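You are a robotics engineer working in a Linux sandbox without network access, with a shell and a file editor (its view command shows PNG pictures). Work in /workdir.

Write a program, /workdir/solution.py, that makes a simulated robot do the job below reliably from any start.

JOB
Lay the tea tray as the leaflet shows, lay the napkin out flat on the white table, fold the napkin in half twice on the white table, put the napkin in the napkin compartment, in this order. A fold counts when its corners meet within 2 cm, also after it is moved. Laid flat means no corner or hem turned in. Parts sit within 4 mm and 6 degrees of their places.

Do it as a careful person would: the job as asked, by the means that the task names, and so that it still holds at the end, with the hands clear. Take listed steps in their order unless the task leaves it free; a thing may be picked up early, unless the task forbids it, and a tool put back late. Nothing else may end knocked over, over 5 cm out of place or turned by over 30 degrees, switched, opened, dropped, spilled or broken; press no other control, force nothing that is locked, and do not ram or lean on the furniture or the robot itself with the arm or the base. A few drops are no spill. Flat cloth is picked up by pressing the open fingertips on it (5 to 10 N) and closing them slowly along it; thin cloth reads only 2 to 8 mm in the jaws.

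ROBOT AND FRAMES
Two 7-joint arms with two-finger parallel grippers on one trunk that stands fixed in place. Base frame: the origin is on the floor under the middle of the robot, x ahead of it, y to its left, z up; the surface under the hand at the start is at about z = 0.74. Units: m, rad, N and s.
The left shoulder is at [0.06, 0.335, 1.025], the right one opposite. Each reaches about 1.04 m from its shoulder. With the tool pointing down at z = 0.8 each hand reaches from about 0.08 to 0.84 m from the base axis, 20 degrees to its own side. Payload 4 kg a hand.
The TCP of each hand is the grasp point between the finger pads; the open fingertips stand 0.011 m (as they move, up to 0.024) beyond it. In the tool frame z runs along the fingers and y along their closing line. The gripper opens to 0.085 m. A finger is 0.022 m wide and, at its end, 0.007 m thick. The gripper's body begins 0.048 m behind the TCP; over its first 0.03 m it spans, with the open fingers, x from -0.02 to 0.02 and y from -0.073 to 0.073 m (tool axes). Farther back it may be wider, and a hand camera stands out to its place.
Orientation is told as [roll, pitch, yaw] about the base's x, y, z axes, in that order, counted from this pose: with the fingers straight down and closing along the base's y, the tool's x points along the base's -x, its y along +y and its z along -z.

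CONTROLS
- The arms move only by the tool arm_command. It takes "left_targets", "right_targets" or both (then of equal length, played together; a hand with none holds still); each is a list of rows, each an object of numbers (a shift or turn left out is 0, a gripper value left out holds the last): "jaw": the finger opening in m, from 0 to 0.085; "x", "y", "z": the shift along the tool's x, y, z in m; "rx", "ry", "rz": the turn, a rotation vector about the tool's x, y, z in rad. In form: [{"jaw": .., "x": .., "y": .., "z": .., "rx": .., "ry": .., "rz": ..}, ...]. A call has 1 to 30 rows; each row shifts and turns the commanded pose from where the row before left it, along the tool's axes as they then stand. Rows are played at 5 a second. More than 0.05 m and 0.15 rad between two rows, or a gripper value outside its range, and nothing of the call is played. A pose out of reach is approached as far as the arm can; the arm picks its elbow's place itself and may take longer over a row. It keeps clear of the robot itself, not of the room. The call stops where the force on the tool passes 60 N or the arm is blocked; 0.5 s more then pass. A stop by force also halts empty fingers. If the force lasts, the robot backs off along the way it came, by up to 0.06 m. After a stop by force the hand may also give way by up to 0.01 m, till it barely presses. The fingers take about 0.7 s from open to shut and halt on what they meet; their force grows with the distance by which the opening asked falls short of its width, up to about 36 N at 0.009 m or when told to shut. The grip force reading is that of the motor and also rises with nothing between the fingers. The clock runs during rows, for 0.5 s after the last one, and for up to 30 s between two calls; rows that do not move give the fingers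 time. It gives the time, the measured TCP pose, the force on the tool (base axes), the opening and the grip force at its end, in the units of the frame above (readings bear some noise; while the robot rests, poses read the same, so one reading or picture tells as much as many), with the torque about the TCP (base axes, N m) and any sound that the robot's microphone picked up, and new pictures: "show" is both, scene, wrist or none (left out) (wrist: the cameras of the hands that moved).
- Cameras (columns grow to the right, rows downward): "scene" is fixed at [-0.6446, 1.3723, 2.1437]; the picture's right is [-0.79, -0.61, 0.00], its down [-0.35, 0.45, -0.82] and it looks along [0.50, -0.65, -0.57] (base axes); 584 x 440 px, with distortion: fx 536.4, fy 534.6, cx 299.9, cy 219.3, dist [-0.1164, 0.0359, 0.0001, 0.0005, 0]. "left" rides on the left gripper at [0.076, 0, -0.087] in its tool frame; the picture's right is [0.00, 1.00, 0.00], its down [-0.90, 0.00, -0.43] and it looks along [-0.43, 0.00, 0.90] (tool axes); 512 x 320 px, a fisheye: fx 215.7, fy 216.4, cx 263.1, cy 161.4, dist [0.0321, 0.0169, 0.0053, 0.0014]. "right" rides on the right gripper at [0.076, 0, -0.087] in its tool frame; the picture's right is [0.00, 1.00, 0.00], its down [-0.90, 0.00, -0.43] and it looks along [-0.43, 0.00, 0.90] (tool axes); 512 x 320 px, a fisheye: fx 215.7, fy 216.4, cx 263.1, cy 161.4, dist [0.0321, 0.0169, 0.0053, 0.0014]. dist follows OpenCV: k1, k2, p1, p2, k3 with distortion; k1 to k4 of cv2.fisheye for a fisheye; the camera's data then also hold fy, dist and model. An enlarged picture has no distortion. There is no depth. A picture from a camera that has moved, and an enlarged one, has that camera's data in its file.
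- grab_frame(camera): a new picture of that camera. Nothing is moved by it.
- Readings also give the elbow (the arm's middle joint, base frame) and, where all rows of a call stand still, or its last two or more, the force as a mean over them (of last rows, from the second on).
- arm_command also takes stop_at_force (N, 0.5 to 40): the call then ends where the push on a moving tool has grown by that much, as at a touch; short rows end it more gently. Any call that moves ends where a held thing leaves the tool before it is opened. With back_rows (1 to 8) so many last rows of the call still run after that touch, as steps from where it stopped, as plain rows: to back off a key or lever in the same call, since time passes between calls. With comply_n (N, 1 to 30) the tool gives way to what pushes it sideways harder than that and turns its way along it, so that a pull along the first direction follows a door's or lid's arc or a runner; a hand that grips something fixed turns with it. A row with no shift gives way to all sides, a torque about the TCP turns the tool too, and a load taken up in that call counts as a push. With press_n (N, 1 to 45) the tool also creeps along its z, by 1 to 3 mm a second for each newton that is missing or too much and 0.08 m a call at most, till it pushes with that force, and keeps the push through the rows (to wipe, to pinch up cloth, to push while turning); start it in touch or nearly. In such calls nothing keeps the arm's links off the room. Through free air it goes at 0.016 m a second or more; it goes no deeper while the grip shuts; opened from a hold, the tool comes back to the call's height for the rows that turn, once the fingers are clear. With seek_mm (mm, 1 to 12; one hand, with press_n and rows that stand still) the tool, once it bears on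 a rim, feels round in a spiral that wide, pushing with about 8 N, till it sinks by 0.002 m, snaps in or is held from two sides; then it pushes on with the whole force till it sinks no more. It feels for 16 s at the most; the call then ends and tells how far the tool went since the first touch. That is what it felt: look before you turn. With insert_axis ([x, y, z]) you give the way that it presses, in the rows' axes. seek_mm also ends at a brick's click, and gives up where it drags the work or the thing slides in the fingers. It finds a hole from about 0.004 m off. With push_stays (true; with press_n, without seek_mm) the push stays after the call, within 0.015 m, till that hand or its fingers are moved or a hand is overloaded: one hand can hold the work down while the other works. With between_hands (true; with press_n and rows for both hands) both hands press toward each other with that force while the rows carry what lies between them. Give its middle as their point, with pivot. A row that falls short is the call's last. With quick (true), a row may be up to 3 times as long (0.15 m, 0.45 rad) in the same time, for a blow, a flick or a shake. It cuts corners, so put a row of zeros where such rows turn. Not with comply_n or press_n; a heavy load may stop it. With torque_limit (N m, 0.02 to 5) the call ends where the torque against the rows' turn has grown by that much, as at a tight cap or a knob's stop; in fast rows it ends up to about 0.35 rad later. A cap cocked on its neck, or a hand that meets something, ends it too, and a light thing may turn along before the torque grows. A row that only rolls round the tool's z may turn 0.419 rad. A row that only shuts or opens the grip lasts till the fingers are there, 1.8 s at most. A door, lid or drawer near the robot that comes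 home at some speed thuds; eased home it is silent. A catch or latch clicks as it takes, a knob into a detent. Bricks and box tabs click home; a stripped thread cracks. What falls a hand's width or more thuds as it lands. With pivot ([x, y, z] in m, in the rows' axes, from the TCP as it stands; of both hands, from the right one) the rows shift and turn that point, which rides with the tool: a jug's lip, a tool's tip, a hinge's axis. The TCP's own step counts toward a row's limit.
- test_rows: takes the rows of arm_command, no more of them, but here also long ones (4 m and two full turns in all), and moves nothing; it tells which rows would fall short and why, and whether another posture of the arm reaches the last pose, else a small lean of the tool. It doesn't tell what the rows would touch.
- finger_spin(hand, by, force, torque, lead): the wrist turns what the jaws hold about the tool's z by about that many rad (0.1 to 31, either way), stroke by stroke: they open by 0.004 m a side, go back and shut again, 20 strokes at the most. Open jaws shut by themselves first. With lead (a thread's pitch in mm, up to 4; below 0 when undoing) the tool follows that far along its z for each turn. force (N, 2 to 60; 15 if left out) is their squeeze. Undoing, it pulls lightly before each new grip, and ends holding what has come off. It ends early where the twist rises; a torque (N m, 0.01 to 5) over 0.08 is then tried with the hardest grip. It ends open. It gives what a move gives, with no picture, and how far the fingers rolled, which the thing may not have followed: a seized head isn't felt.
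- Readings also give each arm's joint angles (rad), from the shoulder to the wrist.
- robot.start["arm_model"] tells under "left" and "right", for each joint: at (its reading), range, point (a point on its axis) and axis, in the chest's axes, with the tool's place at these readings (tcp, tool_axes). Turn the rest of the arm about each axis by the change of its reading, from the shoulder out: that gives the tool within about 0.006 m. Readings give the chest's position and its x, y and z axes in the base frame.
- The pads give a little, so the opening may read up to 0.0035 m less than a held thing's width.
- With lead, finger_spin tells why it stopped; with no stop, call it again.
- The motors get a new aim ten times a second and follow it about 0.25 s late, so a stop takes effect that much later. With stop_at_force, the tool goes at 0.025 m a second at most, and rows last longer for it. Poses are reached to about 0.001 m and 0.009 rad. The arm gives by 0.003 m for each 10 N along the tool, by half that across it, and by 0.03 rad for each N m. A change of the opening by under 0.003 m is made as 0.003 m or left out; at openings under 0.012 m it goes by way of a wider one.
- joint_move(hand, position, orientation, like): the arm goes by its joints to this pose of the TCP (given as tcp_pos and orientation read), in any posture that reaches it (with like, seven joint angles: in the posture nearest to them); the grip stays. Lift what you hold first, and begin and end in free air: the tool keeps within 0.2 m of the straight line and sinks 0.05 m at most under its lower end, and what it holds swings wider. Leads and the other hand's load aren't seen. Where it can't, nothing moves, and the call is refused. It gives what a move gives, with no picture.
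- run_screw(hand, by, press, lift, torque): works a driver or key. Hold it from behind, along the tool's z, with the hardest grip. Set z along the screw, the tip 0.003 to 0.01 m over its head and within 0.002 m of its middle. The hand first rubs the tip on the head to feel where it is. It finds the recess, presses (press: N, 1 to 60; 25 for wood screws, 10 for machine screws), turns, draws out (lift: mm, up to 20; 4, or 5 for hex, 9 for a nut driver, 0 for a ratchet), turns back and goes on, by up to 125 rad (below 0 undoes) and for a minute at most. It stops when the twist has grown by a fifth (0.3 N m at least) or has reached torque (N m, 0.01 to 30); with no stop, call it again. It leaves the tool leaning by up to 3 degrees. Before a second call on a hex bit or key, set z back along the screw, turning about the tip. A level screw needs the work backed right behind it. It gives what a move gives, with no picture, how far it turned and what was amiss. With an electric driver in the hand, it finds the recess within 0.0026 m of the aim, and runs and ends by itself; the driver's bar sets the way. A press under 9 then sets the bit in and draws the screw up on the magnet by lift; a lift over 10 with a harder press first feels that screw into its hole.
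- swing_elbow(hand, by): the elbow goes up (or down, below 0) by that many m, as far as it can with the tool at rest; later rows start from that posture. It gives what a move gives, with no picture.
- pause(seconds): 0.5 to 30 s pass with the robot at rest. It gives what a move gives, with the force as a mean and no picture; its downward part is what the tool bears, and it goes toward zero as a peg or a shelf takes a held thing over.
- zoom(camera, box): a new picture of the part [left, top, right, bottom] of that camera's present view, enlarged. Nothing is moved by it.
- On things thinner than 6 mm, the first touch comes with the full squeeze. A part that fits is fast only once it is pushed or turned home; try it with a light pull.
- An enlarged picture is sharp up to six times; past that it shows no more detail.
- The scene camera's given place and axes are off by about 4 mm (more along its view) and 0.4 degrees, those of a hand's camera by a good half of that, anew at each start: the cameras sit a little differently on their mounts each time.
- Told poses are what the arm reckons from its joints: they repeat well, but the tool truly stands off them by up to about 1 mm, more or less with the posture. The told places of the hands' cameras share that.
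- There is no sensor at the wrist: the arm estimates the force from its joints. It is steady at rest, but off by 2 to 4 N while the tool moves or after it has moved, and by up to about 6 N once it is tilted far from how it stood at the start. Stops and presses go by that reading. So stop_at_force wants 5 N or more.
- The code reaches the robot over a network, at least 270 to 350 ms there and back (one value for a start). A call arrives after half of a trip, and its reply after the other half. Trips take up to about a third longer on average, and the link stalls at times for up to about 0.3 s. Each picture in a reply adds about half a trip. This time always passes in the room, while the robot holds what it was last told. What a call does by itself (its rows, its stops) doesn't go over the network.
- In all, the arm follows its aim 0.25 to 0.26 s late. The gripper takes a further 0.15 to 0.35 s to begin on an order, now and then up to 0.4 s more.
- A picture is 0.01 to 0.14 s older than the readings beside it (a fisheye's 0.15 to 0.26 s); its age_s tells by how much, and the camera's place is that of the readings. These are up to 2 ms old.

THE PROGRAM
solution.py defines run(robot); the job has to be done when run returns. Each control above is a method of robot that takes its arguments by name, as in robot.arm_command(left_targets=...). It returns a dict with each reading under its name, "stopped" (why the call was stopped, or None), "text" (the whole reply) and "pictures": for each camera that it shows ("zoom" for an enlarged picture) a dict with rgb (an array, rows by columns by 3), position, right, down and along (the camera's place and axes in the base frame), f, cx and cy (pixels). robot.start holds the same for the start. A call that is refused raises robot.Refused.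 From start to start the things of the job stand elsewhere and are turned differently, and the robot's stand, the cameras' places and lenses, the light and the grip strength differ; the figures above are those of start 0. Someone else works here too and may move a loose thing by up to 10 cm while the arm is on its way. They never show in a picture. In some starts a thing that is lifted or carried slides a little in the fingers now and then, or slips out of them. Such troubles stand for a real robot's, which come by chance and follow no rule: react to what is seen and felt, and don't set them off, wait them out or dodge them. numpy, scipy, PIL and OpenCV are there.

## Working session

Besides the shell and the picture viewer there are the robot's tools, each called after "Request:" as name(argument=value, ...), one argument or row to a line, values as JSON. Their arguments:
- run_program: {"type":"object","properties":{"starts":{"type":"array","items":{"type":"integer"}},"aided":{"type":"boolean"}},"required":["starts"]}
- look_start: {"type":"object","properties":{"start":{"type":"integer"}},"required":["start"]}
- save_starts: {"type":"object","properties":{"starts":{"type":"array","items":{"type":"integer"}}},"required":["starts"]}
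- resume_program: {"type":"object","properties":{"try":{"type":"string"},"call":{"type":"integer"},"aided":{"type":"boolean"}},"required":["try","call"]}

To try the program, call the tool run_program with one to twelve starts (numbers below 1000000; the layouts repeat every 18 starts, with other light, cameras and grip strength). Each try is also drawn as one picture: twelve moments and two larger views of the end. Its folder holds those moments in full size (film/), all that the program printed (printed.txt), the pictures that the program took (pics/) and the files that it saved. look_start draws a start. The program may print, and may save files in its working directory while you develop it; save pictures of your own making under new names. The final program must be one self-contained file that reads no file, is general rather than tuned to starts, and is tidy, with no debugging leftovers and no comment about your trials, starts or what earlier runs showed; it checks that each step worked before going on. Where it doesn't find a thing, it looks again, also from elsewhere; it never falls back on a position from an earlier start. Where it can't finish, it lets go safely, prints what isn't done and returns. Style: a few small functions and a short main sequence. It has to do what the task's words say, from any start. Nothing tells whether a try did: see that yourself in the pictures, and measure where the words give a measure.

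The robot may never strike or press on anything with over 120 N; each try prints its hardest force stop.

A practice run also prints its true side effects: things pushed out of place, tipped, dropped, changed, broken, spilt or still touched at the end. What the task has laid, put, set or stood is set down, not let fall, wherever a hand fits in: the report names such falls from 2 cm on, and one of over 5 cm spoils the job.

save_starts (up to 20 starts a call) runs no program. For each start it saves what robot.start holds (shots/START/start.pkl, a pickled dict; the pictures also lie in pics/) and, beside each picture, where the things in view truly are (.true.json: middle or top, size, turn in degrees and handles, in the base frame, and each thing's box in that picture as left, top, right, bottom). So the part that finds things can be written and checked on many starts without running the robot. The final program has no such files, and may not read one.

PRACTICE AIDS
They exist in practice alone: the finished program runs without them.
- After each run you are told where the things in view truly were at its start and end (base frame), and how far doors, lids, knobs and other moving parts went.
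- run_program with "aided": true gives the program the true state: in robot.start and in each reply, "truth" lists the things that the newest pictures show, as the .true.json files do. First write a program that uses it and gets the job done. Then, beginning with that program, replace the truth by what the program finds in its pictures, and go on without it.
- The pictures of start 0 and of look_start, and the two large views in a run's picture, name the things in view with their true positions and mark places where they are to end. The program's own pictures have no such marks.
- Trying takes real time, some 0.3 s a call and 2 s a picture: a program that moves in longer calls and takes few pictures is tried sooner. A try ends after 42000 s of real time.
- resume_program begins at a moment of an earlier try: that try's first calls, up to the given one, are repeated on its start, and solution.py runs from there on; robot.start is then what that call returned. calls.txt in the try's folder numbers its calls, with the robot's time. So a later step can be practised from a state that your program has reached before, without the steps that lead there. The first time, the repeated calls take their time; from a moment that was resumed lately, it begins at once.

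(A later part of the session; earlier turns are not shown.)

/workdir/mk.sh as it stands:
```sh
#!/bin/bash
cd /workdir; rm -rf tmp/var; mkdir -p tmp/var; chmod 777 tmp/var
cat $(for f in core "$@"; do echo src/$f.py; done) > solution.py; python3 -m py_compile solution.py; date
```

```bash
cd /workdir && cat src/tray.py
```

```text
# ---------------------------------------------------------------- seeing the tray and its parts

FLOOR_Z, RIM_Z = TABLE_Z + 0.006, TABLE_Z + 0.016
TRAY = np.array([0.335, 0.24])

# place: from the tray's middle, as the leaflet shows it; on: the part beneath; seat: how high the foot then stands over the tray's floor.
# grip: the width that is gripped, and the fingertips' height over the foot.
# rings: edges (height, radius, how far a spout stands out). bands: looks (colour, height, radii, weight).
Part = namedtuple("Part", "name radius height place on seat grip rings bands")
PARTS = [
    Part("coaster", 0.029, 0.016, (0.1036, -0.072), None, 0.0, (0.058, 0.003), [(0.015, 0.0288, 0)],
         [("wood", 0.016, 0.013, 0.027, 1), ("wood", 0.016, 0.032, 0.036, -1), ("red", 0.016, 0, 0.016, -4)]),
    Part("teacup", 0.0275, 0.066, (0.1036, -0.072), "coaster", 0.009, (0.054, 0.036), [(0.0655, 0.0271, 0), (0.0655, 0.0246, 0)],
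         [("green", 0.066, 0.0245, 0.0272, 1.2), ("green", 0.066, 0, 0.022, -2)]),
    Part("teacup cover", 0.028, 0.027, (0.1036, -0.072), "teacup", 0.068, (0.015, 0.017), [(0.009, 0.0279, 0), (0.0265, 0.0075, 0)],
         [("wood", 0.011, 0.016, 0.026, 0.5), ("wood", 0.011, 0.032, 0.036, -0.5), ("red", 0.027, 0, 0.006, 0.5), ("red", 0.011, 0.016, 0.026, -1)]),
    Part("sugar pot", 0.025, 0.042, (0.1036, 0.004), None, 0.0, (0.05, 0.014), [(0.0415, 0.0249, 0), (0.0415, 0.0223, 0)],
         [("blue", 0.042, 0.022, 0.025, 1.2), ("blue", 0.042, 0, 0.02, -2)]),
    Part("sugar pot lid", 0.025, 0.027, (0.1036, 0.004), "sugar pot", 0.035, (0.015, 0.017), [(0.009, 0.0248, 0), (0.0265, 0.0075, 0)],
         [("blue", 0.011, 0, 0.023, 1), ("blue", 0.011, 0.029, 0.033, -1)]),
    Part("creamer", 0.022, 0.052, (0.1036, 0.074), None, 0.0, (0.04, 0.01), [(0.052, 0.018, 0.0054), (0.052, 0.0163, 0.0054), (0.045, 0.0139, 0.001)],
         [("light", 0.052, 0.0145, 0.0175, 1.3), ("light", 0.04, 0, 0.01, -1.3), ("odd", 0.052, 0, 0.03, -3)]),
]

# Where a part stands: its middle, the height of its foot and the heading of its spout.
Stand = namedtuple("Stand", "xy z spout", defaults=(TABLE_Z, 0.0))


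def tints(plan):
    """How much each spot of a map looks like each of the parts' colours."""
    r, g, b = plan.colours().transpose(2, 0, 1)
    warm, reddish = b < 0.75 * r, g - b < 0.52 * (r - b)
    green, blue = g > 1.05 * np.maximum(r, b) + 0.01, b > 1.12 * r + 0.02
    return dict(wood=warm & ~reddish, red=warm & reddish, green=green, blue=blue & ~green,
                light=np.minimum(np.minimum(r, b), 1.15), odd=green | blue | (warm & ~reddish) | (g < 0.12))


def tray_shape(plan):
    return Shape(plan, tints(plan)["red"], "tea tray")


def spot_part(pic, part, centre, half, z):
    """Where near centre a picture looks most like a part whose foot is at z, and how much (1 at best)."""
    plans = {height: Plan(pic, centre, half + 0.036, z + height) for height in {band[1] for band in part.bands}}
    radii = 0.001 * np.hypot(*np.mgrid[-36:37, -36:37])
    likeness = 0
    for colour, height, inner, outer, weight in part.bands:
        band = (radii >= inner) & (radii <= outer)
        likeness = likeness + weight * cv2.filter2D(tints(plans[height])[colour].astype(np.float32), -1, band / band.sum())[36:-36, 36:-36]
    best = np.unravel_index(np.argmax(likeness), likeness.shape)
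    return float(likeness[best]), plans[height].xy[36:-36, 36:-36][best]


def fit_rings(pic, part, stand):
    """The stand near this one at which the part's edges show the most contrast."""
    image = cv2.GaussianBlur(pic["rgb"].astype(np.float32), (0, 0), 1.0)
    angles = np.arange(-np.pi, np.pi, np.pi / 90)

    def contrast(tries):
        total = 0
        for height, radius, spout in part.rings:
            sides = []
            for off in (-0.0006, 0.0006):
                reach = radius + spout * np.exp(-(angles / 0.335) ** 2) + off
                ring = tries[:, None, :2] + reach[:, None] * np.moveaxis(toward(angles + tries[:, 2:]), 0, -1)
                pixels = project(pic, np.dstack([ring, np.full(ring.shape[:2], stand.z + height)]))
                sides.append(cv2.remap(image, pixels.astype(np.float32), None, cv2.INTER_LINEAR))
            total = total + np.sqrt(norm(sides[0] - sides[1])).mean(1) * np.sqrt(radius)
        return total

    best = np.array([*stand.xy, stand.spout])
    spouted = any(ring[2] for ring in part.rings)
    for shift, turn in ((0.007, 0), (0.0007, np.pi), (0.001, 0.12), (0.0003, 0.03)):
        shifts = np.linspace(-shift, shift, 21 if turn == 0 else 5)
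        turns = np.linspace(-turn, turn, 91 if turn > 1 else 13) if spouted and turn else [0.0]
        tries = best + np.stack(np.meshgrid(shifts, shifts, turns), -1).reshape(-1, 3)
        best = tries[np.argmax(contrast(tries))]
    return Stand(best[:2], stand.z, best[2])


# ---------------------------------------------------------------- laying the tray

PITCHES, YAWS = np.radians(np.arange(-32, 33, 4)), np.radians(np.arange(-400, 41, 10))
SPOUT = np.pi / 2             # the heading of the creamer's spout on the tray, as the leaflet shows it


def grip_on(part, stand, yaw, pitch):
    width, height = part.grip
    return fingertips_on(stand.xy, stand.z + height, yaw, pitch, width)._replace(jaw=width + 0.016)


def gripper_balls(pose):
    """Balls (x, y, z, radius) that stand for the whole hand with its fingers."""
    half, tip = pose.jaw / 2, TIPS - 1.5 * pose.jaw ** 2
    finger = np.array([[x, half + 0.004, tip - 0.004, 0.005] for x in (-0.007, 0.007)] + [[x, half + 0.006, tip - 0.02, 0.007] for x in (-0.006, 0.006)]
                      + [[0, half + 0.012, tip - 0.04, 0.015], [0, half / 2 + 0.032, -0.05, 0.022]])
    balls = np.vstack([finger, finger * [1, -1, 1, 1], HAND_BALLS[4:]])
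    return np.c_[pose.p + balls[:, :3] @ axes(pose).T, balls[:, 3]]


def clearance(balls, blocks):
    """The least gap between balls and blocks (x, y, half length, half width, rounding, top)."""
    aside = norm(np.maximum(abs(balls[:, None, :2] - blocks[:, :2]) - blocks[:, 2:4], 0)) - blocks[:, 4]
    above = balls[:, None, 2] - blocks[:, 5]
    return (np.where(above > 0, np.hypot(np.maximum(aside, 0), above), aside) - balls[:, 3:]).min()


class Tray:
    """Finds the tray and lays it with the right hand."""

    def __init__(self, rig):
        self.rig, self.stands, self.laid = rig, {}, []
        corners = rig.calibrate("right", at(self.search(), RIM_Z), 0.22, tray_shape)
        self.xy, self.yaw = corners.mean(0), heading(corners[1] + corners[2] - corners[0] - corners[3])

    def look(self, xy, height, half, over=None):
        self.rig.go("right", viewpoint("right", xy if over is None else over, height, -np.pi if half > 0.2 else None))
        return self.rig.look("right", at(xy, RIM_Z), half)

    def search(self):
        for xy in np.array([[0.52, -0.16], [0.55, 0.05], [0.5, -0.3]]):
            try:
                shape = tray_shape(Plan(self.look(xy, 0.46, 0.33), xy, 0.33, RIM_Z))
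                if abs(shape.area / TRAY.prod() - 1) < 0.2:
                    return shape.centre
            except Setback as setback:
                print("Looking for the tray:", setback)
        raise Setback("the tea tray was not found")

    def measure(self):
        """Look whether the tray has been shifted."""
        pic = self.look(self.xy, 0.45, 0.26, self.xy + [0.04, -0.02])
        far, near = tray_shape(Plan(pic, self.xy, 0.29, RIM_Z)).middle_line(X)
        if norm((far + near) / 2 - self.xy) > 0.005:
            self.xy, self.yaw = (far + near) / 2, heading(far - near)
        return pic

    def level_at(self, xy):
        return FLOOR_Z if all(abs(xy - self.xy) < TRAY / 2) else TABLE_Z

    def survey(self, wanted):
        """Find the parts that are still to be laid, from more and more places till the wanted one is seen."""
        found = {part.name: (0.6, None) for part in PARTS if part.name not in self.laid}
        for count, offset in enumerate([None, (0.06, -0.24), (0.2, -0.25), (-0.08, -0.28), (0.0, 0.2)]):
            centre = self.xy + (offset or 0)
            pic = self.look(centre, 0.46, 0.33) if offset else self.measure()
            for part in PARTS:
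                if part.name in found:
                    found[part.name] = max(found[part.name], spot_part(pic, part, centre, 0.29, TABLE_Z), key=lambda f: f[0])
            if offset and min(score for score, _ in found.values()) > 0.7:
                break
        self.stands.update({name: Stand(xy, self.level_at(xy)) for name, (_, xy) in found.items() if xy is not None})
        if found[wanted.name][1] is None:
            raise Setback(f"the {wanted.name} was not found")

    def recognise(self, pic, part, stand):
        score, xy = spot_part(pic, part, stand.xy, 0.03, stand.z)
        if score < 0.55:
            raise Setback(f"the {part.name} is not where it was")
        return fit_rings(pic, part, stand._replace(xy=xy))

    def locate(self, part):
        """Measure a part from right above it."""
        stand = self.stands[part.name]
        over = np.maximum(stand.xy, self.xy + [-1, -0.38])
        self.stands[part.name] = self.recognise(self.look(stand.xy, 0.29, 0.08, over), part, stand)
        return self.stands[part.name]

    def goal(self, part):
        c, s = toward(self.yaw)
        xy = self.xy + np.array([[c, -s], [s, c]]) @ part.place
        return Stand((xy + self.stands[part.on].xy) / 2 if part.on else xy, FLOOR_Z + part.seat, self.yaw + SPOUT)

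    def blocks(self, moving):
        """What is in the way of a part: the other parts, the tray's rims, and the wall at the table's end."""
        others = [(*self.stands[p.name].xy, 0, 0, p.radius, self.stands[p.name].z + p.height) for p in PARTS if p is not moving and p.name in self.stands]
        rims = [(*(self.xy + x * X), 0, TRAY[1] / 2, 0.004, RIM_Z + 0.002) for x in (-0.1635, 0.043, 0.1635)]
        rims += [(*(self.xy + y * Y), TRAY[0] / 2, 0, 0.004, RIM_Z + 0.002) for y in (-0.116, 0.116)]
        return np.array(others + rims + [(*(self.xy - 0.99 * Y), 1, 0, 0.5, 3)])

    def choose_grip(self, part, stand, goal):
        """The poses in which to take a part and to set it down: clear of all else, and as upright as reach allows.
        Behind the tray the leaflet may stand close to a part's left."""
        blocks, spouted = self.blocks(part), part.rings[0][2] > 0
        turn = wrap(goal.spout - stand.spout) if spouted else 0.0

        def cost(where, yaw, pitch):
            pose = grip_on(part, where, yaw, pitch)
            if abs(yaw - mid_yaw("right", pose)) > 2.7 or not NEAR < norm(arm_span("right", pose)) < REACH - 0.003:
                return np.inf
            on_spout = spouted and abs(np.sin(yaw - where.spout)) > 0.7
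            balls = gripper_balls(pose)
            leaflet = np.array([[*(where.xy + [0.2, 0.25]), 0.2, 0.2, 0, TABLE_Z + 0.12]])
            by_leaflet = all(where.xy - self.xy > [0.17, -0.3]) * max(0, 0.012 - clearance(balls, leaflet))
            return 2 * on_spout + 100 * max(0, 0.012 - clearance(balls, blocks)) + 10 * by_leaflet + abs(pitch) / 2

        takes = np.array([[cost(stand, yaw, pitch) for yaw in YAWS] for pitch in PITCHES])
        puts = np.array([[cost(goal, yaw + turn, pitch) for yaw in YAWS] for pitch in PITCHES])
        apart = YAWS - YAWS[:, None]
        total = takes[:, :, None] + puts[:, None] + 0.03 * abs(apart + turn) + np.where(spouted & (abs(wrap(apart)) > 0.01), np.inf, 0)
        if not np.isfinite(total.min()):
            raise Setback(f"the {part.name} is out of reach")
        k, i, j = np.unravel_index(np.argmin(total), total.shape)
        return grip_on(part, stand, YAWS[i], PITCHES[k]), grip_on(part, goal, YAWS[j] + turn, PITCHES[k])

    def route(self, part, stand, goal, take, put):
        """Poses that carry a part low over the table and round the tall things, and turn it over the empty compartment."""
        pitch = take.tilt @ toward(take.yaw)
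        lane = at((self.xy[0] - 0.02, goal.xy[1]), put.yaw)
        knots = [at(stand.xy, take.yaw), at(np.minimum(stand.xy, [self.xy[0] + 0.12, 1]), take.yaw), at(lane, take.yaw), lane, at(goal.xy, put.yaw)]
        if norm(goal.xy - stand.xy) < 0.02 and abs(put.yaw - take.yaw) < 0.5:
            knots = [knots[0], knots[-1]]
        stops = np.vstack([np.linspace(a, b, 2 + int(norm((b - a) / [0.022, 0.022, 0.14])))[1:] for a, b in zip(knots[:1] + knots, knots)])
        blocks, feet = self.blocks(part), []
        for *xy, yaw in stops:
            ring = np.array([[*(xy + part.radius * toward(a)), TABLE_Z, 0] for a in np.arange(12) * np.pi / 6])
            balls = np.vstack([ring, gripper_balls(grip_on(part, Stand(xy), yaw, pitch)._replace(jaw=part.grip[0]))])
            feet.append(next((up for up in np.arange(0.028, 0.15, 0.004) if clearance(balls + [0, 0, up, 0], blocks) > 0.008), 0.15))
        feet[-1] = max(feet[-1], goal.z - TABLE_Z + 0.016)
        steps = np.arange(len(feet))
        feet = np.max(feet - 0.025 * np.maximum(abs(steps - steps[:, None]) - 1, 0), axis=1)
        return [grip_on(part, Stand(stop[:2], TABLE_Z + up), stop[2], pitch)._replace(jaw=None) for stop, up in zip(stops, feet)]

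    def holds(self, part):
        return abs(self.rig.width("right") - part.grip[0] + 0.001) < 0.006

    def take(self, part, stand, grip):
        rig = self.rig
        hover = raised(grip, part.height - part.grip[1] + 0.02)._replace(jaw=2 * part.radius + 0.016)
        rig.go("right", raised(hover, max(0, TABLE_Z + 0.15 - hover.p[2])), hover)
        if norm(self.recognise(rig.look("right", at(stand.xy, stand.z + part.height), 0.05), part, stand).xy - stand.xy) > 0.007:
            raise Setback(f"the {part.name} has been moved")
        if rig.attempt({"right": [grip]}, step=0.01, stop_at_force=12):
            raise Setback(f"the fingers met something on the way to the {part.name}")
        rig.play({"right": [{"jaw": part.grip[0] + 0.004}, {"jaw": 0.0}, {"jaw": 0.0}]})
        if not self.holds(part):
            raise Setback(f"the {part.name} is not in the fingers")

    def set_down(self, part, grip):
        """Lower a part till it bears on something, and let it go."""
        rig = self.rig
        rig.go("right", raised(grip, 0.014)._replace(jaw=None), step=0.02)
        rig.attempt({"right": [raised(grip, -0.008)._replace(jaw=None)]}, step=0.0015, stop_at_force=6)
        self.withdraw(grip.jaw)

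    def withdraw(self, jaw):
        rig = self.rig
        rig.play({"right": [{"jaw": jaw}, {"jaw": jaw}]})
        rig.attempt({"right": [raised(rig.pose("right"), max(0.05, TABLE_Z + 0.16 - rig.pose("right").p[2]))]})

    def bring(self, part, stand, goal):
        take, put = self.choose_grip(part, stand, goal)
        route = self.route(part, stand, goal, take, put)
        carrying = False
        try:
            self.take(part, stand, take)
            carrying = True
            self.rig.go("right", *route, step=0.025)
            self.set_down(part, put)
        except Setback:
            if carrying and self.holds(part):
                self.rig.attempt({"right": [raised(self.rig.pose("right"), 0.05), raised(take, 0.12)._replace(jaw=None)]})
                self.set_down(part, take)
            else:
                self.withdraw(take.jaw)
            raise
        self.stands[part.name] = goal

    def misplaced(self, part, leeway):
        stand, goal = self.locate(part), self.goal(part)
        askew = abs(wrap(stand.spout - goal.spout)) if part.rings[0][2] else 0.0
        return max(norm(stand.xy - goal.xy) / 0.004, askew / np.radians(6)) > leeway

    def lay(self, part):
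        """Bring a part to its place, and again till it is seen to sit there."""
        lost, brought = True, 0
        for _ in range(9):
            try:
                if lost:
                    self.survey(part)
                if not self.misplaced(part, 0.4 + 0.1 * brought):
                    self.laid.append(part.name)
                    return
                self.bring(part, self.stands[part.name], self.goal(part))
                lost, brought = False, brought + 1
            except Setback as setback:
                print(f"Laying the {part.name}:", setback)
                lost = True
        raise Setback(f"the {part.name} could not be laid")
```

```bash
cd /workdir && ./mk.sh tray cloth hooks m4
```

```text
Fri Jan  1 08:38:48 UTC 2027
```

Request:
run_program(
  starts=[0,1,2,3,4,5,6,7,8,9,10,11],
  aided=true,
)

```text
start 0: the program ran to its end; ended at 501 s after 164 calls; force stops 0; side effects: none; picture: runs/052_start0/film.png
truly, at the start (base frame, m): coaster middle [0.31, -0.322, 0.748], turned 69.0 degrees; teacup middle [0.455, -0.35, 0.773], turned 64.0 degrees; teacup cover middle [0.455, -0.486, 0.753], turned 114.0 degrees; sugar pot middle [0.655, -0.3, 0.761], turned -74.0 degrees; sugar pot lid middle [0.302, -0.48, 0.753], turned 175.0 degrees; creamer middle [0.635, -0.384, 0.766], turned 82.0 degrees; napkin middle [0.447, 0.116, 0.761], its own corners [[0.492, 0.134, 0.741], [0.442, 0.212, 0.745], [0.367, 0.141, 0.741], [0.504, 0.073, 0.741]], 21% lying open; white table top [0.595, 0.07, 0.74], turned 90.0 degrees; napkin compartment top [0.395, -0.13, 0.746], turned -90.0 degrees; leaflet middle [0.773, 0.061, 0.873], turned -95.0 degrees; tea tray middle [0.455, -0.13, 0.749], turned -90.0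 degrees
truly, at the end (base frame, m): coaster middle [0.31, -0.322, 0.748], turned 69.0 degrees; teacup middle [0.455, -0.35, 0.773], turned 64.0 degrees; teacup cover middle [0.455, -0.486, 0.753], turned 114.0 degrees; sugar pot middle [0.655, -0.3, 0.761], turned -74.0 degrees; sugar pot lid middle [0.302, -0.48, 0.753], turned 175.0 degrees; creamer middle [0.635, -0.384, 0.766], turned 82.0 degrees; napkin middle [0.413, 0.186, 0.745], its own corners [[0.352, 0.252, 0.741], [0.369, 0.261, 0.741], [0.346, 0.248, 0.746], [0.345, 0.244, 0.742]], 26% lying open; white table top [0.595, 0.07, 0.74], turned 90.0 degrees; napkin compartment top [0.395, -0.13, 0.746], turned -90.0 degrees; tea tray middle [0.455, -0.13, 0.749], turned -90.0 degrees; leaflet middle [0.773, 0.061, 0.873], turned -95.0 degrees

start 1: the program ran to its end; ended at 406 s after 129 calls; force stops 0; side effects: none; picture: runs/052_start1/film.png
truly, at the start (base frame, m): coaster middle [0.567, -0.6, 0.748], turned -93.0 degrees; teacup middle [0.568, -0.435, 0.773], turned -3.0 degrees; teacup cover middle [0.773, -0.371, 0.753], turned 66.0 degrees; sugar pot middle [0.772, -0.468, 0.761], turned 69.0 degrees; sugar pot lid middle [0.459, -0.358, 0.753], turned 23.0 degrees; creamer middle [0.488, -0.433, 0.766], turned -80.0 degrees; napkin middle [0.568, 0.082, 0.759], its own corners [[0.606, 0.104, 0.741], [0.562, 0.174, 0.755], [0.485, 0.065, 0.741], [0.655, 0.054, 0.754]], 23% lying open; white table top [0.745, 0.02, 0.74], turned 90.0 degrees; napkin compartment top [0.545, -0.18, 0.746], turned -90.0 degrees; tea tray middle [0.605, -0.18, 0.749], turned -90.0 degrees
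truly, at the end (base frame, m): coaster middle [0.567, -0.6, 0.748], turned -93.0 degrees; teacup middle [0.568, -0.435, 0.773], turned -3.0 degrees; teacup cover middle [0.773, -0.371, 0.753], turned 66.0 degrees; sugar pot middle [0.772, -0.468, 0.761], turned 69.0 degrees; sugar pot lid middle [0.459, -0.358, 0.753], turned 23.0 degrees; creamer middle [0.488, -0.433, 0.766], turned -80.0 degrees; napkin middle [0.543, 0.163, 0.747], its own corners [[0.465, 0.236, 0.748], [0.476, 0.209, 0.741], [0.524, 0.195, 0.741], [0.554, 0.264, 0.743]], 31% lying open; white table top [0.745, 0.02, 0.74], turned 90.0 degrees; napkin compartment top [0.545, -0.18, 0.746], turned -90.0 degrees; tea tray middle [0.605, -0.18, 0.749], turned -90.0 degrees

start 2: the program ran to its end; ended at 596 s after 184 calls; force stops 0; side effects: none; picture: runs/052_start2/film.png
truly, at the start (base frame, m): coaster middle [0.547, -0.357, 0.748], turned -9.0 degrees; teacup middle [0.65, -0.443, 0.773], turned 155.0 degrees; teacup cover middle [0.483, -0.519, 0.753], turned 31.0 degrees; sugar pot middle [0.875, -0.331, 0.761], turned -6.0 degrees; sugar pot lid middle [0.605, -0.556, 0.753], turned -175.0 degrees; creamer middle [0.759, -0.413, 0.766], turned -24.0 degrees; napkin middle [0.585, 0.082, 0.758], its own corners [[0.624, 0.098, 0.741], [0.577, 0.166, 0.744], [0.513, 0.071, 0.763], [0.655, 0.009, 0.741]], 23% lying open; white table top [0.695, 0.02, 0.74], turned 90.0 degrees; napkin compartment top [0.495, -0.18, 0.746], turned -90.0 degrees; tea tray middle [0.555, -0.18, 0.749], turned -90.0 degrees; leaflet middle [0.891, -0.06, 0.873], turned -80.0 degrees
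truly, at the end (base frame, m): coaster middle [0.547, -0.357, 0.748], turned -9.0 degrees; teacup middle [0.65, -0.443, 0.773], turned 155.0 degrees; teacup cover middle [0.483, -0.519, 0.753], turned 31.0 degrees; sugar pot middle [0.875, -0.331, 0.761], turned -6.0 degrees; sugar pot lid middle [0.605, -0.556, 0.753], turned -175.0 degrees; creamer middle [0.759, -0.413, 0.766], turned -24.0 degrees; napkin middle [0.569, 0.132, 0.742], its own corners [[0.701, -0.006, 0.747], [0.704, 0.257, 0.753], [0.438, 0.268, 0.744], [0.429, 0.003, 0.741]], 97% lying open; white table top [0.695, 0.02, 0.74], turned 90.0 degrees; napkin compartment top [0.495, -0.18, 0.746], turned -90.0 degrees; tea tray middle [0.555, -0.18, 0.749], turned -90.0 degrees; leaflet middle [0.891, -0.06, 0.873], turned -80.0 degrees

start 3: the program ran to its end; ended at 475 s after 149 calls; force stops 0; side effects: none; picture: runs/052_start3/film.png
truly, at the start (base frame, m): coaster middle [0.467, -0.528, 0.748], turned -74.0 degrees; teacup middle [0.689, -0.342, 0.773], turned -92.0 degrees; teacup cover middle [0.527, -0.423, 0.753], turned 123.0 degrees; sugar pot middle [0.817, -0.382, 0.761], turned -69.0 degrees; sugar pot lid middle [0.581, -0.314, 0.753], turned 122.0 degrees; creamer middle [0.686, -0.474, 0.766], turned -137.0 degrees; napkin middle [0.533, 0.193, 0.757], its own corners [[0.596, 0.203, 0.741], [0.561, 0.266, 0.755], [0.448, 0.284, 0.744], [0.58, 0.165, 0.741]], 22% lying open; white table top [0.745, 0.07, 0.74], turned 90.0 degrees; napkin compartment top [0.545, -0.13, 0.746], turned -90.0 degrees; tea tray middle [0.605, -0.13, 0.749], turned -90.0 degrees
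truly, at the end (base frame, m): coaster middle [0.467, -0.528, 0.748], turned -74.0 degrees; teacup middle [0.689, -0.342, 0.773], turned -92.0 degrees; teacup cover middle [0.527, -0.423, 0.753], turned 123.0 degrees; sugar pot middle [0.817, -0.382, 0.761], turned -69.0 degrees; sugar pot lid middle [0.581, -0.314, 0.753], turned 122.0 degrees; creamer middle [0.686, -0.474, 0.766], turned -137.0 degrees; napkin middle [0.603, 0.2, 0.743], its own corners [[0.483, 0.346, 0.741], [0.739, 0.311, 0.745], [0.717, 0.054, 0.749], [0.478, 0.075, 0.741]], 86% lying open; white table top [0.745, 0.07, 0.74], turned 90.0 degrees; napkin compartment top [0.545, -0.13, 0.746], turned -90.0 degrees; tea tray middle [0.605, -0.13, 0.749], turned -90.0 degrees

start 4: the program ran to its end; ended at 311 s after 100 calls; force stops 0; side effects: none; picture: runs/052_start4/film.png
truly, at the start (base frame, m): coaster middle [0.405, -0.452, 0.748], turned 19.0 degrees; teacup middle [0.485, -0.381, 0.773], turned 88.0 degrees; teacup cover middle [0.544, -0.584, 0.753], turned -167.0 degrees; sugar pot middle [0.667, -0.355, 0.761], turned -56.0 degrees; sugar pot lid middle [0.629, -0.443, 0.753], turned 61.0 degrees; creamer middle [0.726, -0.475, 0.766], turned 172.0 degrees; napkin middle [0.47, 0.114, 0.755], its own corners [[0.527, 0.142, 0.741], [0.562, 0.179, 0.754], [0.421, 0.19, 0.741], [0.51, 0.068, 0.741]], 24% lying open; white table top [0.695, 0.02, 0.74], turned 90.0 degrees; napkin compartment top [0.495, -0.18, 0.746], turned -90.0 degrees; tea tray middle [0.555, -0.18, 0.749], turned -90.0 degrees
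truly, at the end (base frame, m): coaster middle [0.405, -0.452, 0.748], turned 19.0 degrees; teacup middle [0.485, -0.381, 0.773], turned 88.0 degrees; teacup cover middle [0.544, -0.584, 0.753], turned -167.0 degrees; sugar pot middle [0.667, -0.355, 0.761], turned -56.0 degrees; sugar pot lid middle [0.629, -0.443, 0.753], turned 61.0 degrees; creamer middle [0.726, -0.475, 0.766], turned 172.0 degrees; napkin middle [0.479, 0.138, 0.744], its own corners [[0.421, 0.268, 0.741], [0.417, 0.015, 0.741], [0.416, 0.01, 0.741], [0.415, 0.261, 0.741]], 46% lying open; white table top [0.695, 0.02, 0.74], turned 90.0 degrees; napkin compartment top [0.495, -0.18, 0.746], turned -90.0 degrees; tea tray middle [0.555, -0.18, 0.749], turned -90.0 degrees; leaflet middle [0.882, -0.079, 0.873], turned -98.0 degrees

start 5: the program ran to its end; ended at 558 s after 189 calls; force stops 0; side effects: none; picture: runs/052_start5/film.png
truly, at the start (base frame, m): coaster middle [0.348, -0.352, 0.748], turned 33.0 degrees; teacup middle [0.452, -0.306, 0.773], turned 22.0 degrees; teacup cover middle [0.317, -0.481, 0.753], turned -88.0 degrees; sugar pot middle [0.549, -0.309, 0.761], turned -9.0 degrees; sugar pot lid middle [0.614, -0.463, 0.753], turned 15.0 degrees; creamer middle [0.389, -0.471, 0.766], turned -130.0 degrees; napkin middle [0.411, 0.18, 0.762], its own corners [[0.465, 0.207, 0.741], [0.393, 0.261, 0.753], [0.35, 0.23, 0.741], [0.454, 0.182, 0.77]], 19% lying open; white table top [0.595, 0.07, 0.74], turned 90.0 degrees; napkin compartment top [0.395, -0.13, 0.746], turned -90.0 degrees; tea tray middle [0.455, -0.13, 0.749], turned -90.0 degrees; leaflet middle [0.791, -0.005, 0.873], turned -81.0 degrees
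truly, at the end (base frame, m): coaster middle [0.348, -0.352, 0.748], turned 33.0 degrees; teacup middle [0.452, -0.306, 0.773], turned 22.0 degrees; teacup cover middle [0.317, -0.481, 0.753], turned -88.0 degrees; sugar pot middle [0.549, -0.309, 0.761], turned -9.0 degrees; sugar pot lid middle [0.614, -0.463, 0.753], turned 15.0 degrees; creamer middle [0.389, -0.471, 0.766], turned -130.0 degrees; napkin middle [0.426, 0.188, 0.745], its own corners [[0.388, 0.263, 0.741], [0.398, 0.256, 0.743], [0.363, 0.258, 0.741], [0.376, 0.258, 0.741]], 27% lying open; white table top [0.595, 0.07, 0.74], turned 90.0 degrees; napkin compartment top [0.395, -0.13, 0.746], turned -90.0 degrees; tea tray middle [0.455, -0.13, 0.749], turned -90.0 degrees; leaflet middle [0.791, -0.005, 0.873], turned -81.0 degrees

start 6: the program ran to its end; ended at 693 s after 221 calls; force stops 0; side effects: tt napkin is still touched; picture: runs/052_start6/film.png
truly, at the start (base frame, m): coaster middle [0.442, -0.368, 0.748], turned 110.0 degrees; teacup middle [0.564, -0.359, 0.773], turned 159.0 degrees; teacup cover middle [0.468, -0.464, 0.753], turned 102.0 degrees; sugar pot middle [0.672, -0.334, 0.761], turned 48.0 degrees; sugar pot lid middle [0.71, -0.468, 0.753], turned -171.0 degrees; creamer middle [0.552, -0.527, 0.766], turned 165.0 degrees; napkin middle [0.6, 0.237, 0.759], its own corners [[0.65, 0.242, 0.741], [0.605, 0.327, 0.741], [0.568, 0.289, 0.764], [0.624, 0.123, 0.742]], 20% lying open; white table top [0.695, 0.07, 0.74], turned 90.0 degrees; napkin compartment top [0.495, -0.13, 0.746], turned -90.0 degrees; tea tray middle [0.555, -0.13, 0.749], turned -90.0 degrees; leaflet middle [0.862, -0.029, 0.873], turned -94.0 degrees
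truly, at the end (base frame, m): coaster middle [0.442, -0.368, 0.748], turned 110.0 degrees; teacup middle [0.564, -0.359, 0.773], turned 159.0 degrees; teacup cover middle [0.468, -0.464, 0.753], turned 102.0 degrees; sugar pot middle [0.672, -0.334, 0.761], turned 48.0 degrees; sugar pot lid middle [0.71, -0.468, 0.753], turned -171.0 degrees; creamer middle [0.552, -0.527, 0.766], turned 165.0 degrees; napkin middle [0.484, 0.201, 0.743], its own corners [[0.422, 0.257, 0.744], [0.444, 0.269, 0.743], [0.461, 0.292, 0.741], [0.436, 0.27, 0.741]], 31% lying open; white table top [0.695, 0.07, 0.74], turned 90.0 degrees; napkin compartment top [0.495, -0.13, 0.746], turned -90.0 degrees; tea tray middle [0.555, -0.13, 0.749], turned -90.0 degrees; leaflet middle [0.862, -0.029, 0.873], turned -94.0 degrees

start 7: the program ran to its end; ended at 492 s after 155 calls; force stops 0; side effects: none; picture: runs/052_start7/film.png
truly, at the start (base frame, m): coaster middle [0.618, -0.35, 0.748], turned -149.0 degrees; teacup middle [0.797, -0.225, 0.773], turned -95.0 degrees; teacup cover middle [0.496, -0.379, 0.753], turned 51.0 degrees; sugar pot middle [0.604, -0.241, 0.761], turned 2.0 degrees; sugar pot lid middle [0.63, -0.475, 0.753], turned 136.0 degrees; creamer middle [0.423, -0.244, 0.766], turned 80.0 degrees; napkin middle [0.423, 0.24, 0.76], its own corners [[0.477, 0.258, 0.741], [0.423, 0.329, 0.744], [0.374, 0.301, 0.741], [0.437, 0.124, 0.778]], 24% lying open; white table top [0.645, 0.12, 0.74], turned 90.0 degrees; napkin compartment top [0.445, -0.08, 0.746], turned -90.0 degrees; tea tray middle [0.505, -0.08, 0.749], turned -90.0 degrees; leaflet middle [0.862, 0.088, 0.873], turned -90.0 degrees
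truly, at the end (base frame, m): coaster middle [0.618, -0.35, 0.748], turned -149.0 degrees; teacup middle [0.797, -0.225, 0.773], turned -95.0 degrees; teacup cover middle [0.496, -0.379, 0.753], turned 51.0 degrees; sugar pot middle [0.604, -0.241, 0.761], turned 2.0 degrees; sugar pot lid middle [0.63, -0.475, 0.753], turned 136.0 degrees; creamer middle [0.423, -0.244, 0.766], turned 80.0 degrees; napkin middle [0.529, 0.238, 0.742], its own corners [[0.386, 0.371, 0.741], [0.403, 0.098, 0.741], [0.646, 0.104, 0.741], [0.659, 0.377, 0.741]], 95% lying open; white table top [0.645, 0.12, 0.74], turned 90.0 degrees; napkin compartment top [0.445, -0.08, 0.746], turned -90.0 degrees; tea tray middle [0.505, -0.08, 0.749], turned -90.0 degrees

start 8: the program ran to its end; ended at 514 s after 169 calls; force stops 1, the hardest at 60 N; side effects: tt tray is still touched; picture: runs/052_start8/film.png
truly, at the start (base frame, m): coaster middle [0.485, -0.452, 0.748], turned 29.0 degrees; teacup middle [0.852, -0.365, 0.773], turned 41.0 degrees; teacup cover middle [0.387, -0.534, 0.753], turned 77.0 degrees; sugar pot middle [0.731, -0.432, 0.761], turned -66.0 degrees; sugar pot lid middle [0.604, -0.47, 0.753], turned -89.0 degrees; creamer middle [0.636, -0.566, 0.766], turned -174.0 degrees; napkin middle [0.542, 0.113, 0.763], its own corners [[0.588, 0.136, 0.741], [0.51, 0.189, 0.741], [0.485, 0.142, 0.748], [0.609, 0.034, 0.741]], 19% lying open; white table top [0.695, -0.03, 0.74], turned 90.0 degrees; napkin compartment top [0.495, -0.23, 0.746], turned -90.0 degrees; leaflet middle [0.857, -0.049, 0.873], turned -93.0 degrees; tea tray middle [0.555, -0.23, 0.749], turned -90.0 degrees
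truly, at the end (base frame, m): coaster middle [0.485, -0.452, 0.748], turned 29.0 degrees; teacup middle [0.852, -0.365, 0.773], turned 41.0 degrees; teacup cover middle [0.387, -0.534, 0.753], turned 77.0 degrees; sugar pot middle [0.731, -0.432, 0.761], turned -66.0 degrees; sugar pot lid middle [0.604, -0.47, 0.753], turned -89.0 degrees; creamer middle [0.636, -0.566, 0.766], turned -174.0 degrees; napkin middle [0.49, -0.222, 0.75], its own corners [[0.423, -0.153, 0.75], [0.436, -0.157, 0.747], [0.426, -0.159, 0.748], [0.418, -0.167, 0.762]], 27% lying open; white table top [0.695, -0.03, 0.74], turned 90.0 degrees; napkin compartment top [0.495, -0.23, 0.746], turned -90.0 degrees; tea tray middle [0.555, -0.23, 0.749], turned -90.0 degrees

start 9: the program ran to its end; ended at 370 s after 116 calls; force stops 0; side effects: none; picture: runs/052_start9/film.png
truly, at the start (base frame, m): coaster middle [0.509, -0.327, 0.748], turned -88.0 degrees; teacup middle [0.65, -0.315, 0.773], turned -100.0 degrees; teacup cover middle [0.425, -0.523, 0.753], turned -146.0 degrees; sugar pot middle [0.548, -0.449, 0.761], turned -147.0 degrees; sugar pot lid middle [0.751, -0.512, 0.753], turned 20.0 degrees; creamer middle [0.893, -0.309, 0.766], turned 158.0 degrees; napkin middle [0.536, 0.14, 0.758], its own corners [[0.586, 0.166, 0.741], [0.542, 0.241, 0.741], [0.456, 0.149, 0.741], [0.618, 0.098, 0.741]], 25% lying open; white table top [0.745, 0.07, 0.74], turned 90.0 degrees; napkin compartment top [0.545, -0.13, 0.746], turned -90.0 degrees; tea tray middle [0.605, -0.13, 0.749], turned -90.0 degrees
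truly, at the end (base frame, m): coaster middle [0.509, -0.327, 0.748], turned -88.0 degrees; teacup middle [0.65, -0.315, 0.773], turned -100.0 degrees; teacup cover middle [0.425, -0.523, 0.753], turned -146.0 degrees; sugar pot middle [0.548, -0.449, 0.761], turned -147.0 degrees; sugar pot lid middle [0.751, -0.512, 0.753], turned 20.0 degrees; creamer middle [0.893, -0.309, 0.766], turned 158.0 degrees; napkin middle [0.544, 0.203, 0.744], its own corners [[0.535, 0.295, 0.748], [0.472, 0.269, 0.741], [0.467, 0.238, 0.741], [0.536, 0.278, 0.741]], 30% lying open; white table top [0.745, 0.07, 0.74], turned 90.0 degrees; napkin compartment top [0.545, -0.13, 0.746], turned -90.0 degrees; tea tray middle [0.605, -0.13, 0.749], turned -90.0 degrees

start 10: the program ran to its end; ended at 1035 s after 332 calls; force stops 0; side effects: none; picture: runs/052_start10/film.png
truly, at the start (base frame, m): coaster middle [0.501, -0.371, 0.748], turned 152.0 degrees; teacup middle [0.406, -0.492, 0.773], turned 65.0 degrees; teacup cover middle [0.585, -0.502, 0.753], turned -44.0 degrees; sugar pot middle [0.619, -0.294, 0.761], turned -8.0 degrees; sugar pot lid middle [0.682, -0.468, 0.753], turned -154.0 degrees; creamer middle [0.386, -0.398, 0.766], turned 34.0 degrees; napkin middle [0.499, 0.202, 0.759], its own corners [[0.547, 0.233, 0.741], [0.515, 0.319, 0.759], [0.427, 0.17, 0.741], [0.555, 0.15, 0.741]], 21% lying open; white table top [0.645, 0.07, 0.74], turned 90.0 degrees; napkin compartment top [0.445, -0.13, 0.746], turned -90.0 degrees; tea tray middle [0.505, -0.13, 0.749], turned -90.0 degrees; leaflet middle [0.813, -0.147, 0.873], turned -83.0 degrees
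truly, at the end (base frame, m): coaster middle [0.501, -0.371, 0.748], turned 152.0 degrees; teacup middle [0.406, -0.492, 0.773], turned 65.0 degrees; teacup cover middle [0.585, -0.502, 0.753], turned -44.0 degrees; sugar pot middle [0.619, -0.294, 0.761], turned -8.0 degrees; sugar pot lid middle [0.682, -0.468, 0.753], turned -154.0 degrees; creamer middle [0.386, -0.398, 0.766], turned 34.0 degrees; napkin middle [0.463, 0.184, 0.742], its own corners [[0.334, 0.318, 0.744], [0.335, 0.047, 0.748], [0.602, 0.058, 0.742], [0.566, 0.306, 0.741]], 91% lying open; white table top [0.645, 0.07, 0.74], turned 90.0 degrees; napkin compartment top [0.445, -0.13, 0.746], turned -90.0 degrees; tea tray middle [0.505, -0.13, 0.749], turned -90.0 degrees

start 11: the program ran to its end; ended at 400 s after 140 calls; force stops 0; side effects: none; picture: runs/052_start11/film.png
truly, at the start (base frame, m): coaster middle [0.495, -0.422, 0.748], turned -164.0 degrees; teacup middle [0.682, -0.505, 0.773], turned -80.0 degrees; teacup cover middle [0.427, -0.532, 0.753], turned 66.0 degrees; sugar pot middle [0.569, -0.51, 0.761], turned -166.0 degrees; sugar pot lid middle [0.647, -0.429, 0.753], turned -12.0 degrees; creamer middle [0.535, -0.599, 0.766], turned -174.0 degrees; napkin middle [0.521, 0.013, 0.762], its own corners [[0.576, 0.033, 0.741], [0.522, 0.092, 0.743], [0.476, 0.076, 0.744], [0.513, -0.061, 0.769]], 23% lying open; white table top [0.645, -0.03, 0.74], turned 90.0 degrees; napkin compartment top [0.445, -0.23, 0.746], turned -90.0 degrees; tea tray middle [0.505, -0.23, 0.749], turned -90.0 degrees
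truly, at the end (base frame, m): coaster middle [0.495, -0.422, 0.748], turned -164.0 degrees; teacup middle [0.682, -0.505, 0.773], turned -80.0 degrees; teacup cover middle [0.427, -0.532, 0.753], turned 66.0 degrees; sugar pot middle [0.569, -0.51, 0.761], turned -166.0 degrees; sugar pot lid middle [0.647, -0.429, 0.753], turned -12.0 degrees; creamer middle [0.535, -0.599, 0.766], turned -174.0 degrees; napkin middle [0.443, -0.219, 0.749], its own corners [[0.375, -0.156, 0.754], [0.384, -0.153, 0.747], [0.389, -0.15, 0.747], [0.376, -0.157, 0.75]], 26% lying open; white table top [0.645, -0.03, 0.74], turned 90.0 degrees; napkin compartment top [0.445, -0.23, 0.746], turned -90.0 degrees; tea tray middle [0.505, -0.23, 0.749], turned -90.0 degrees
```

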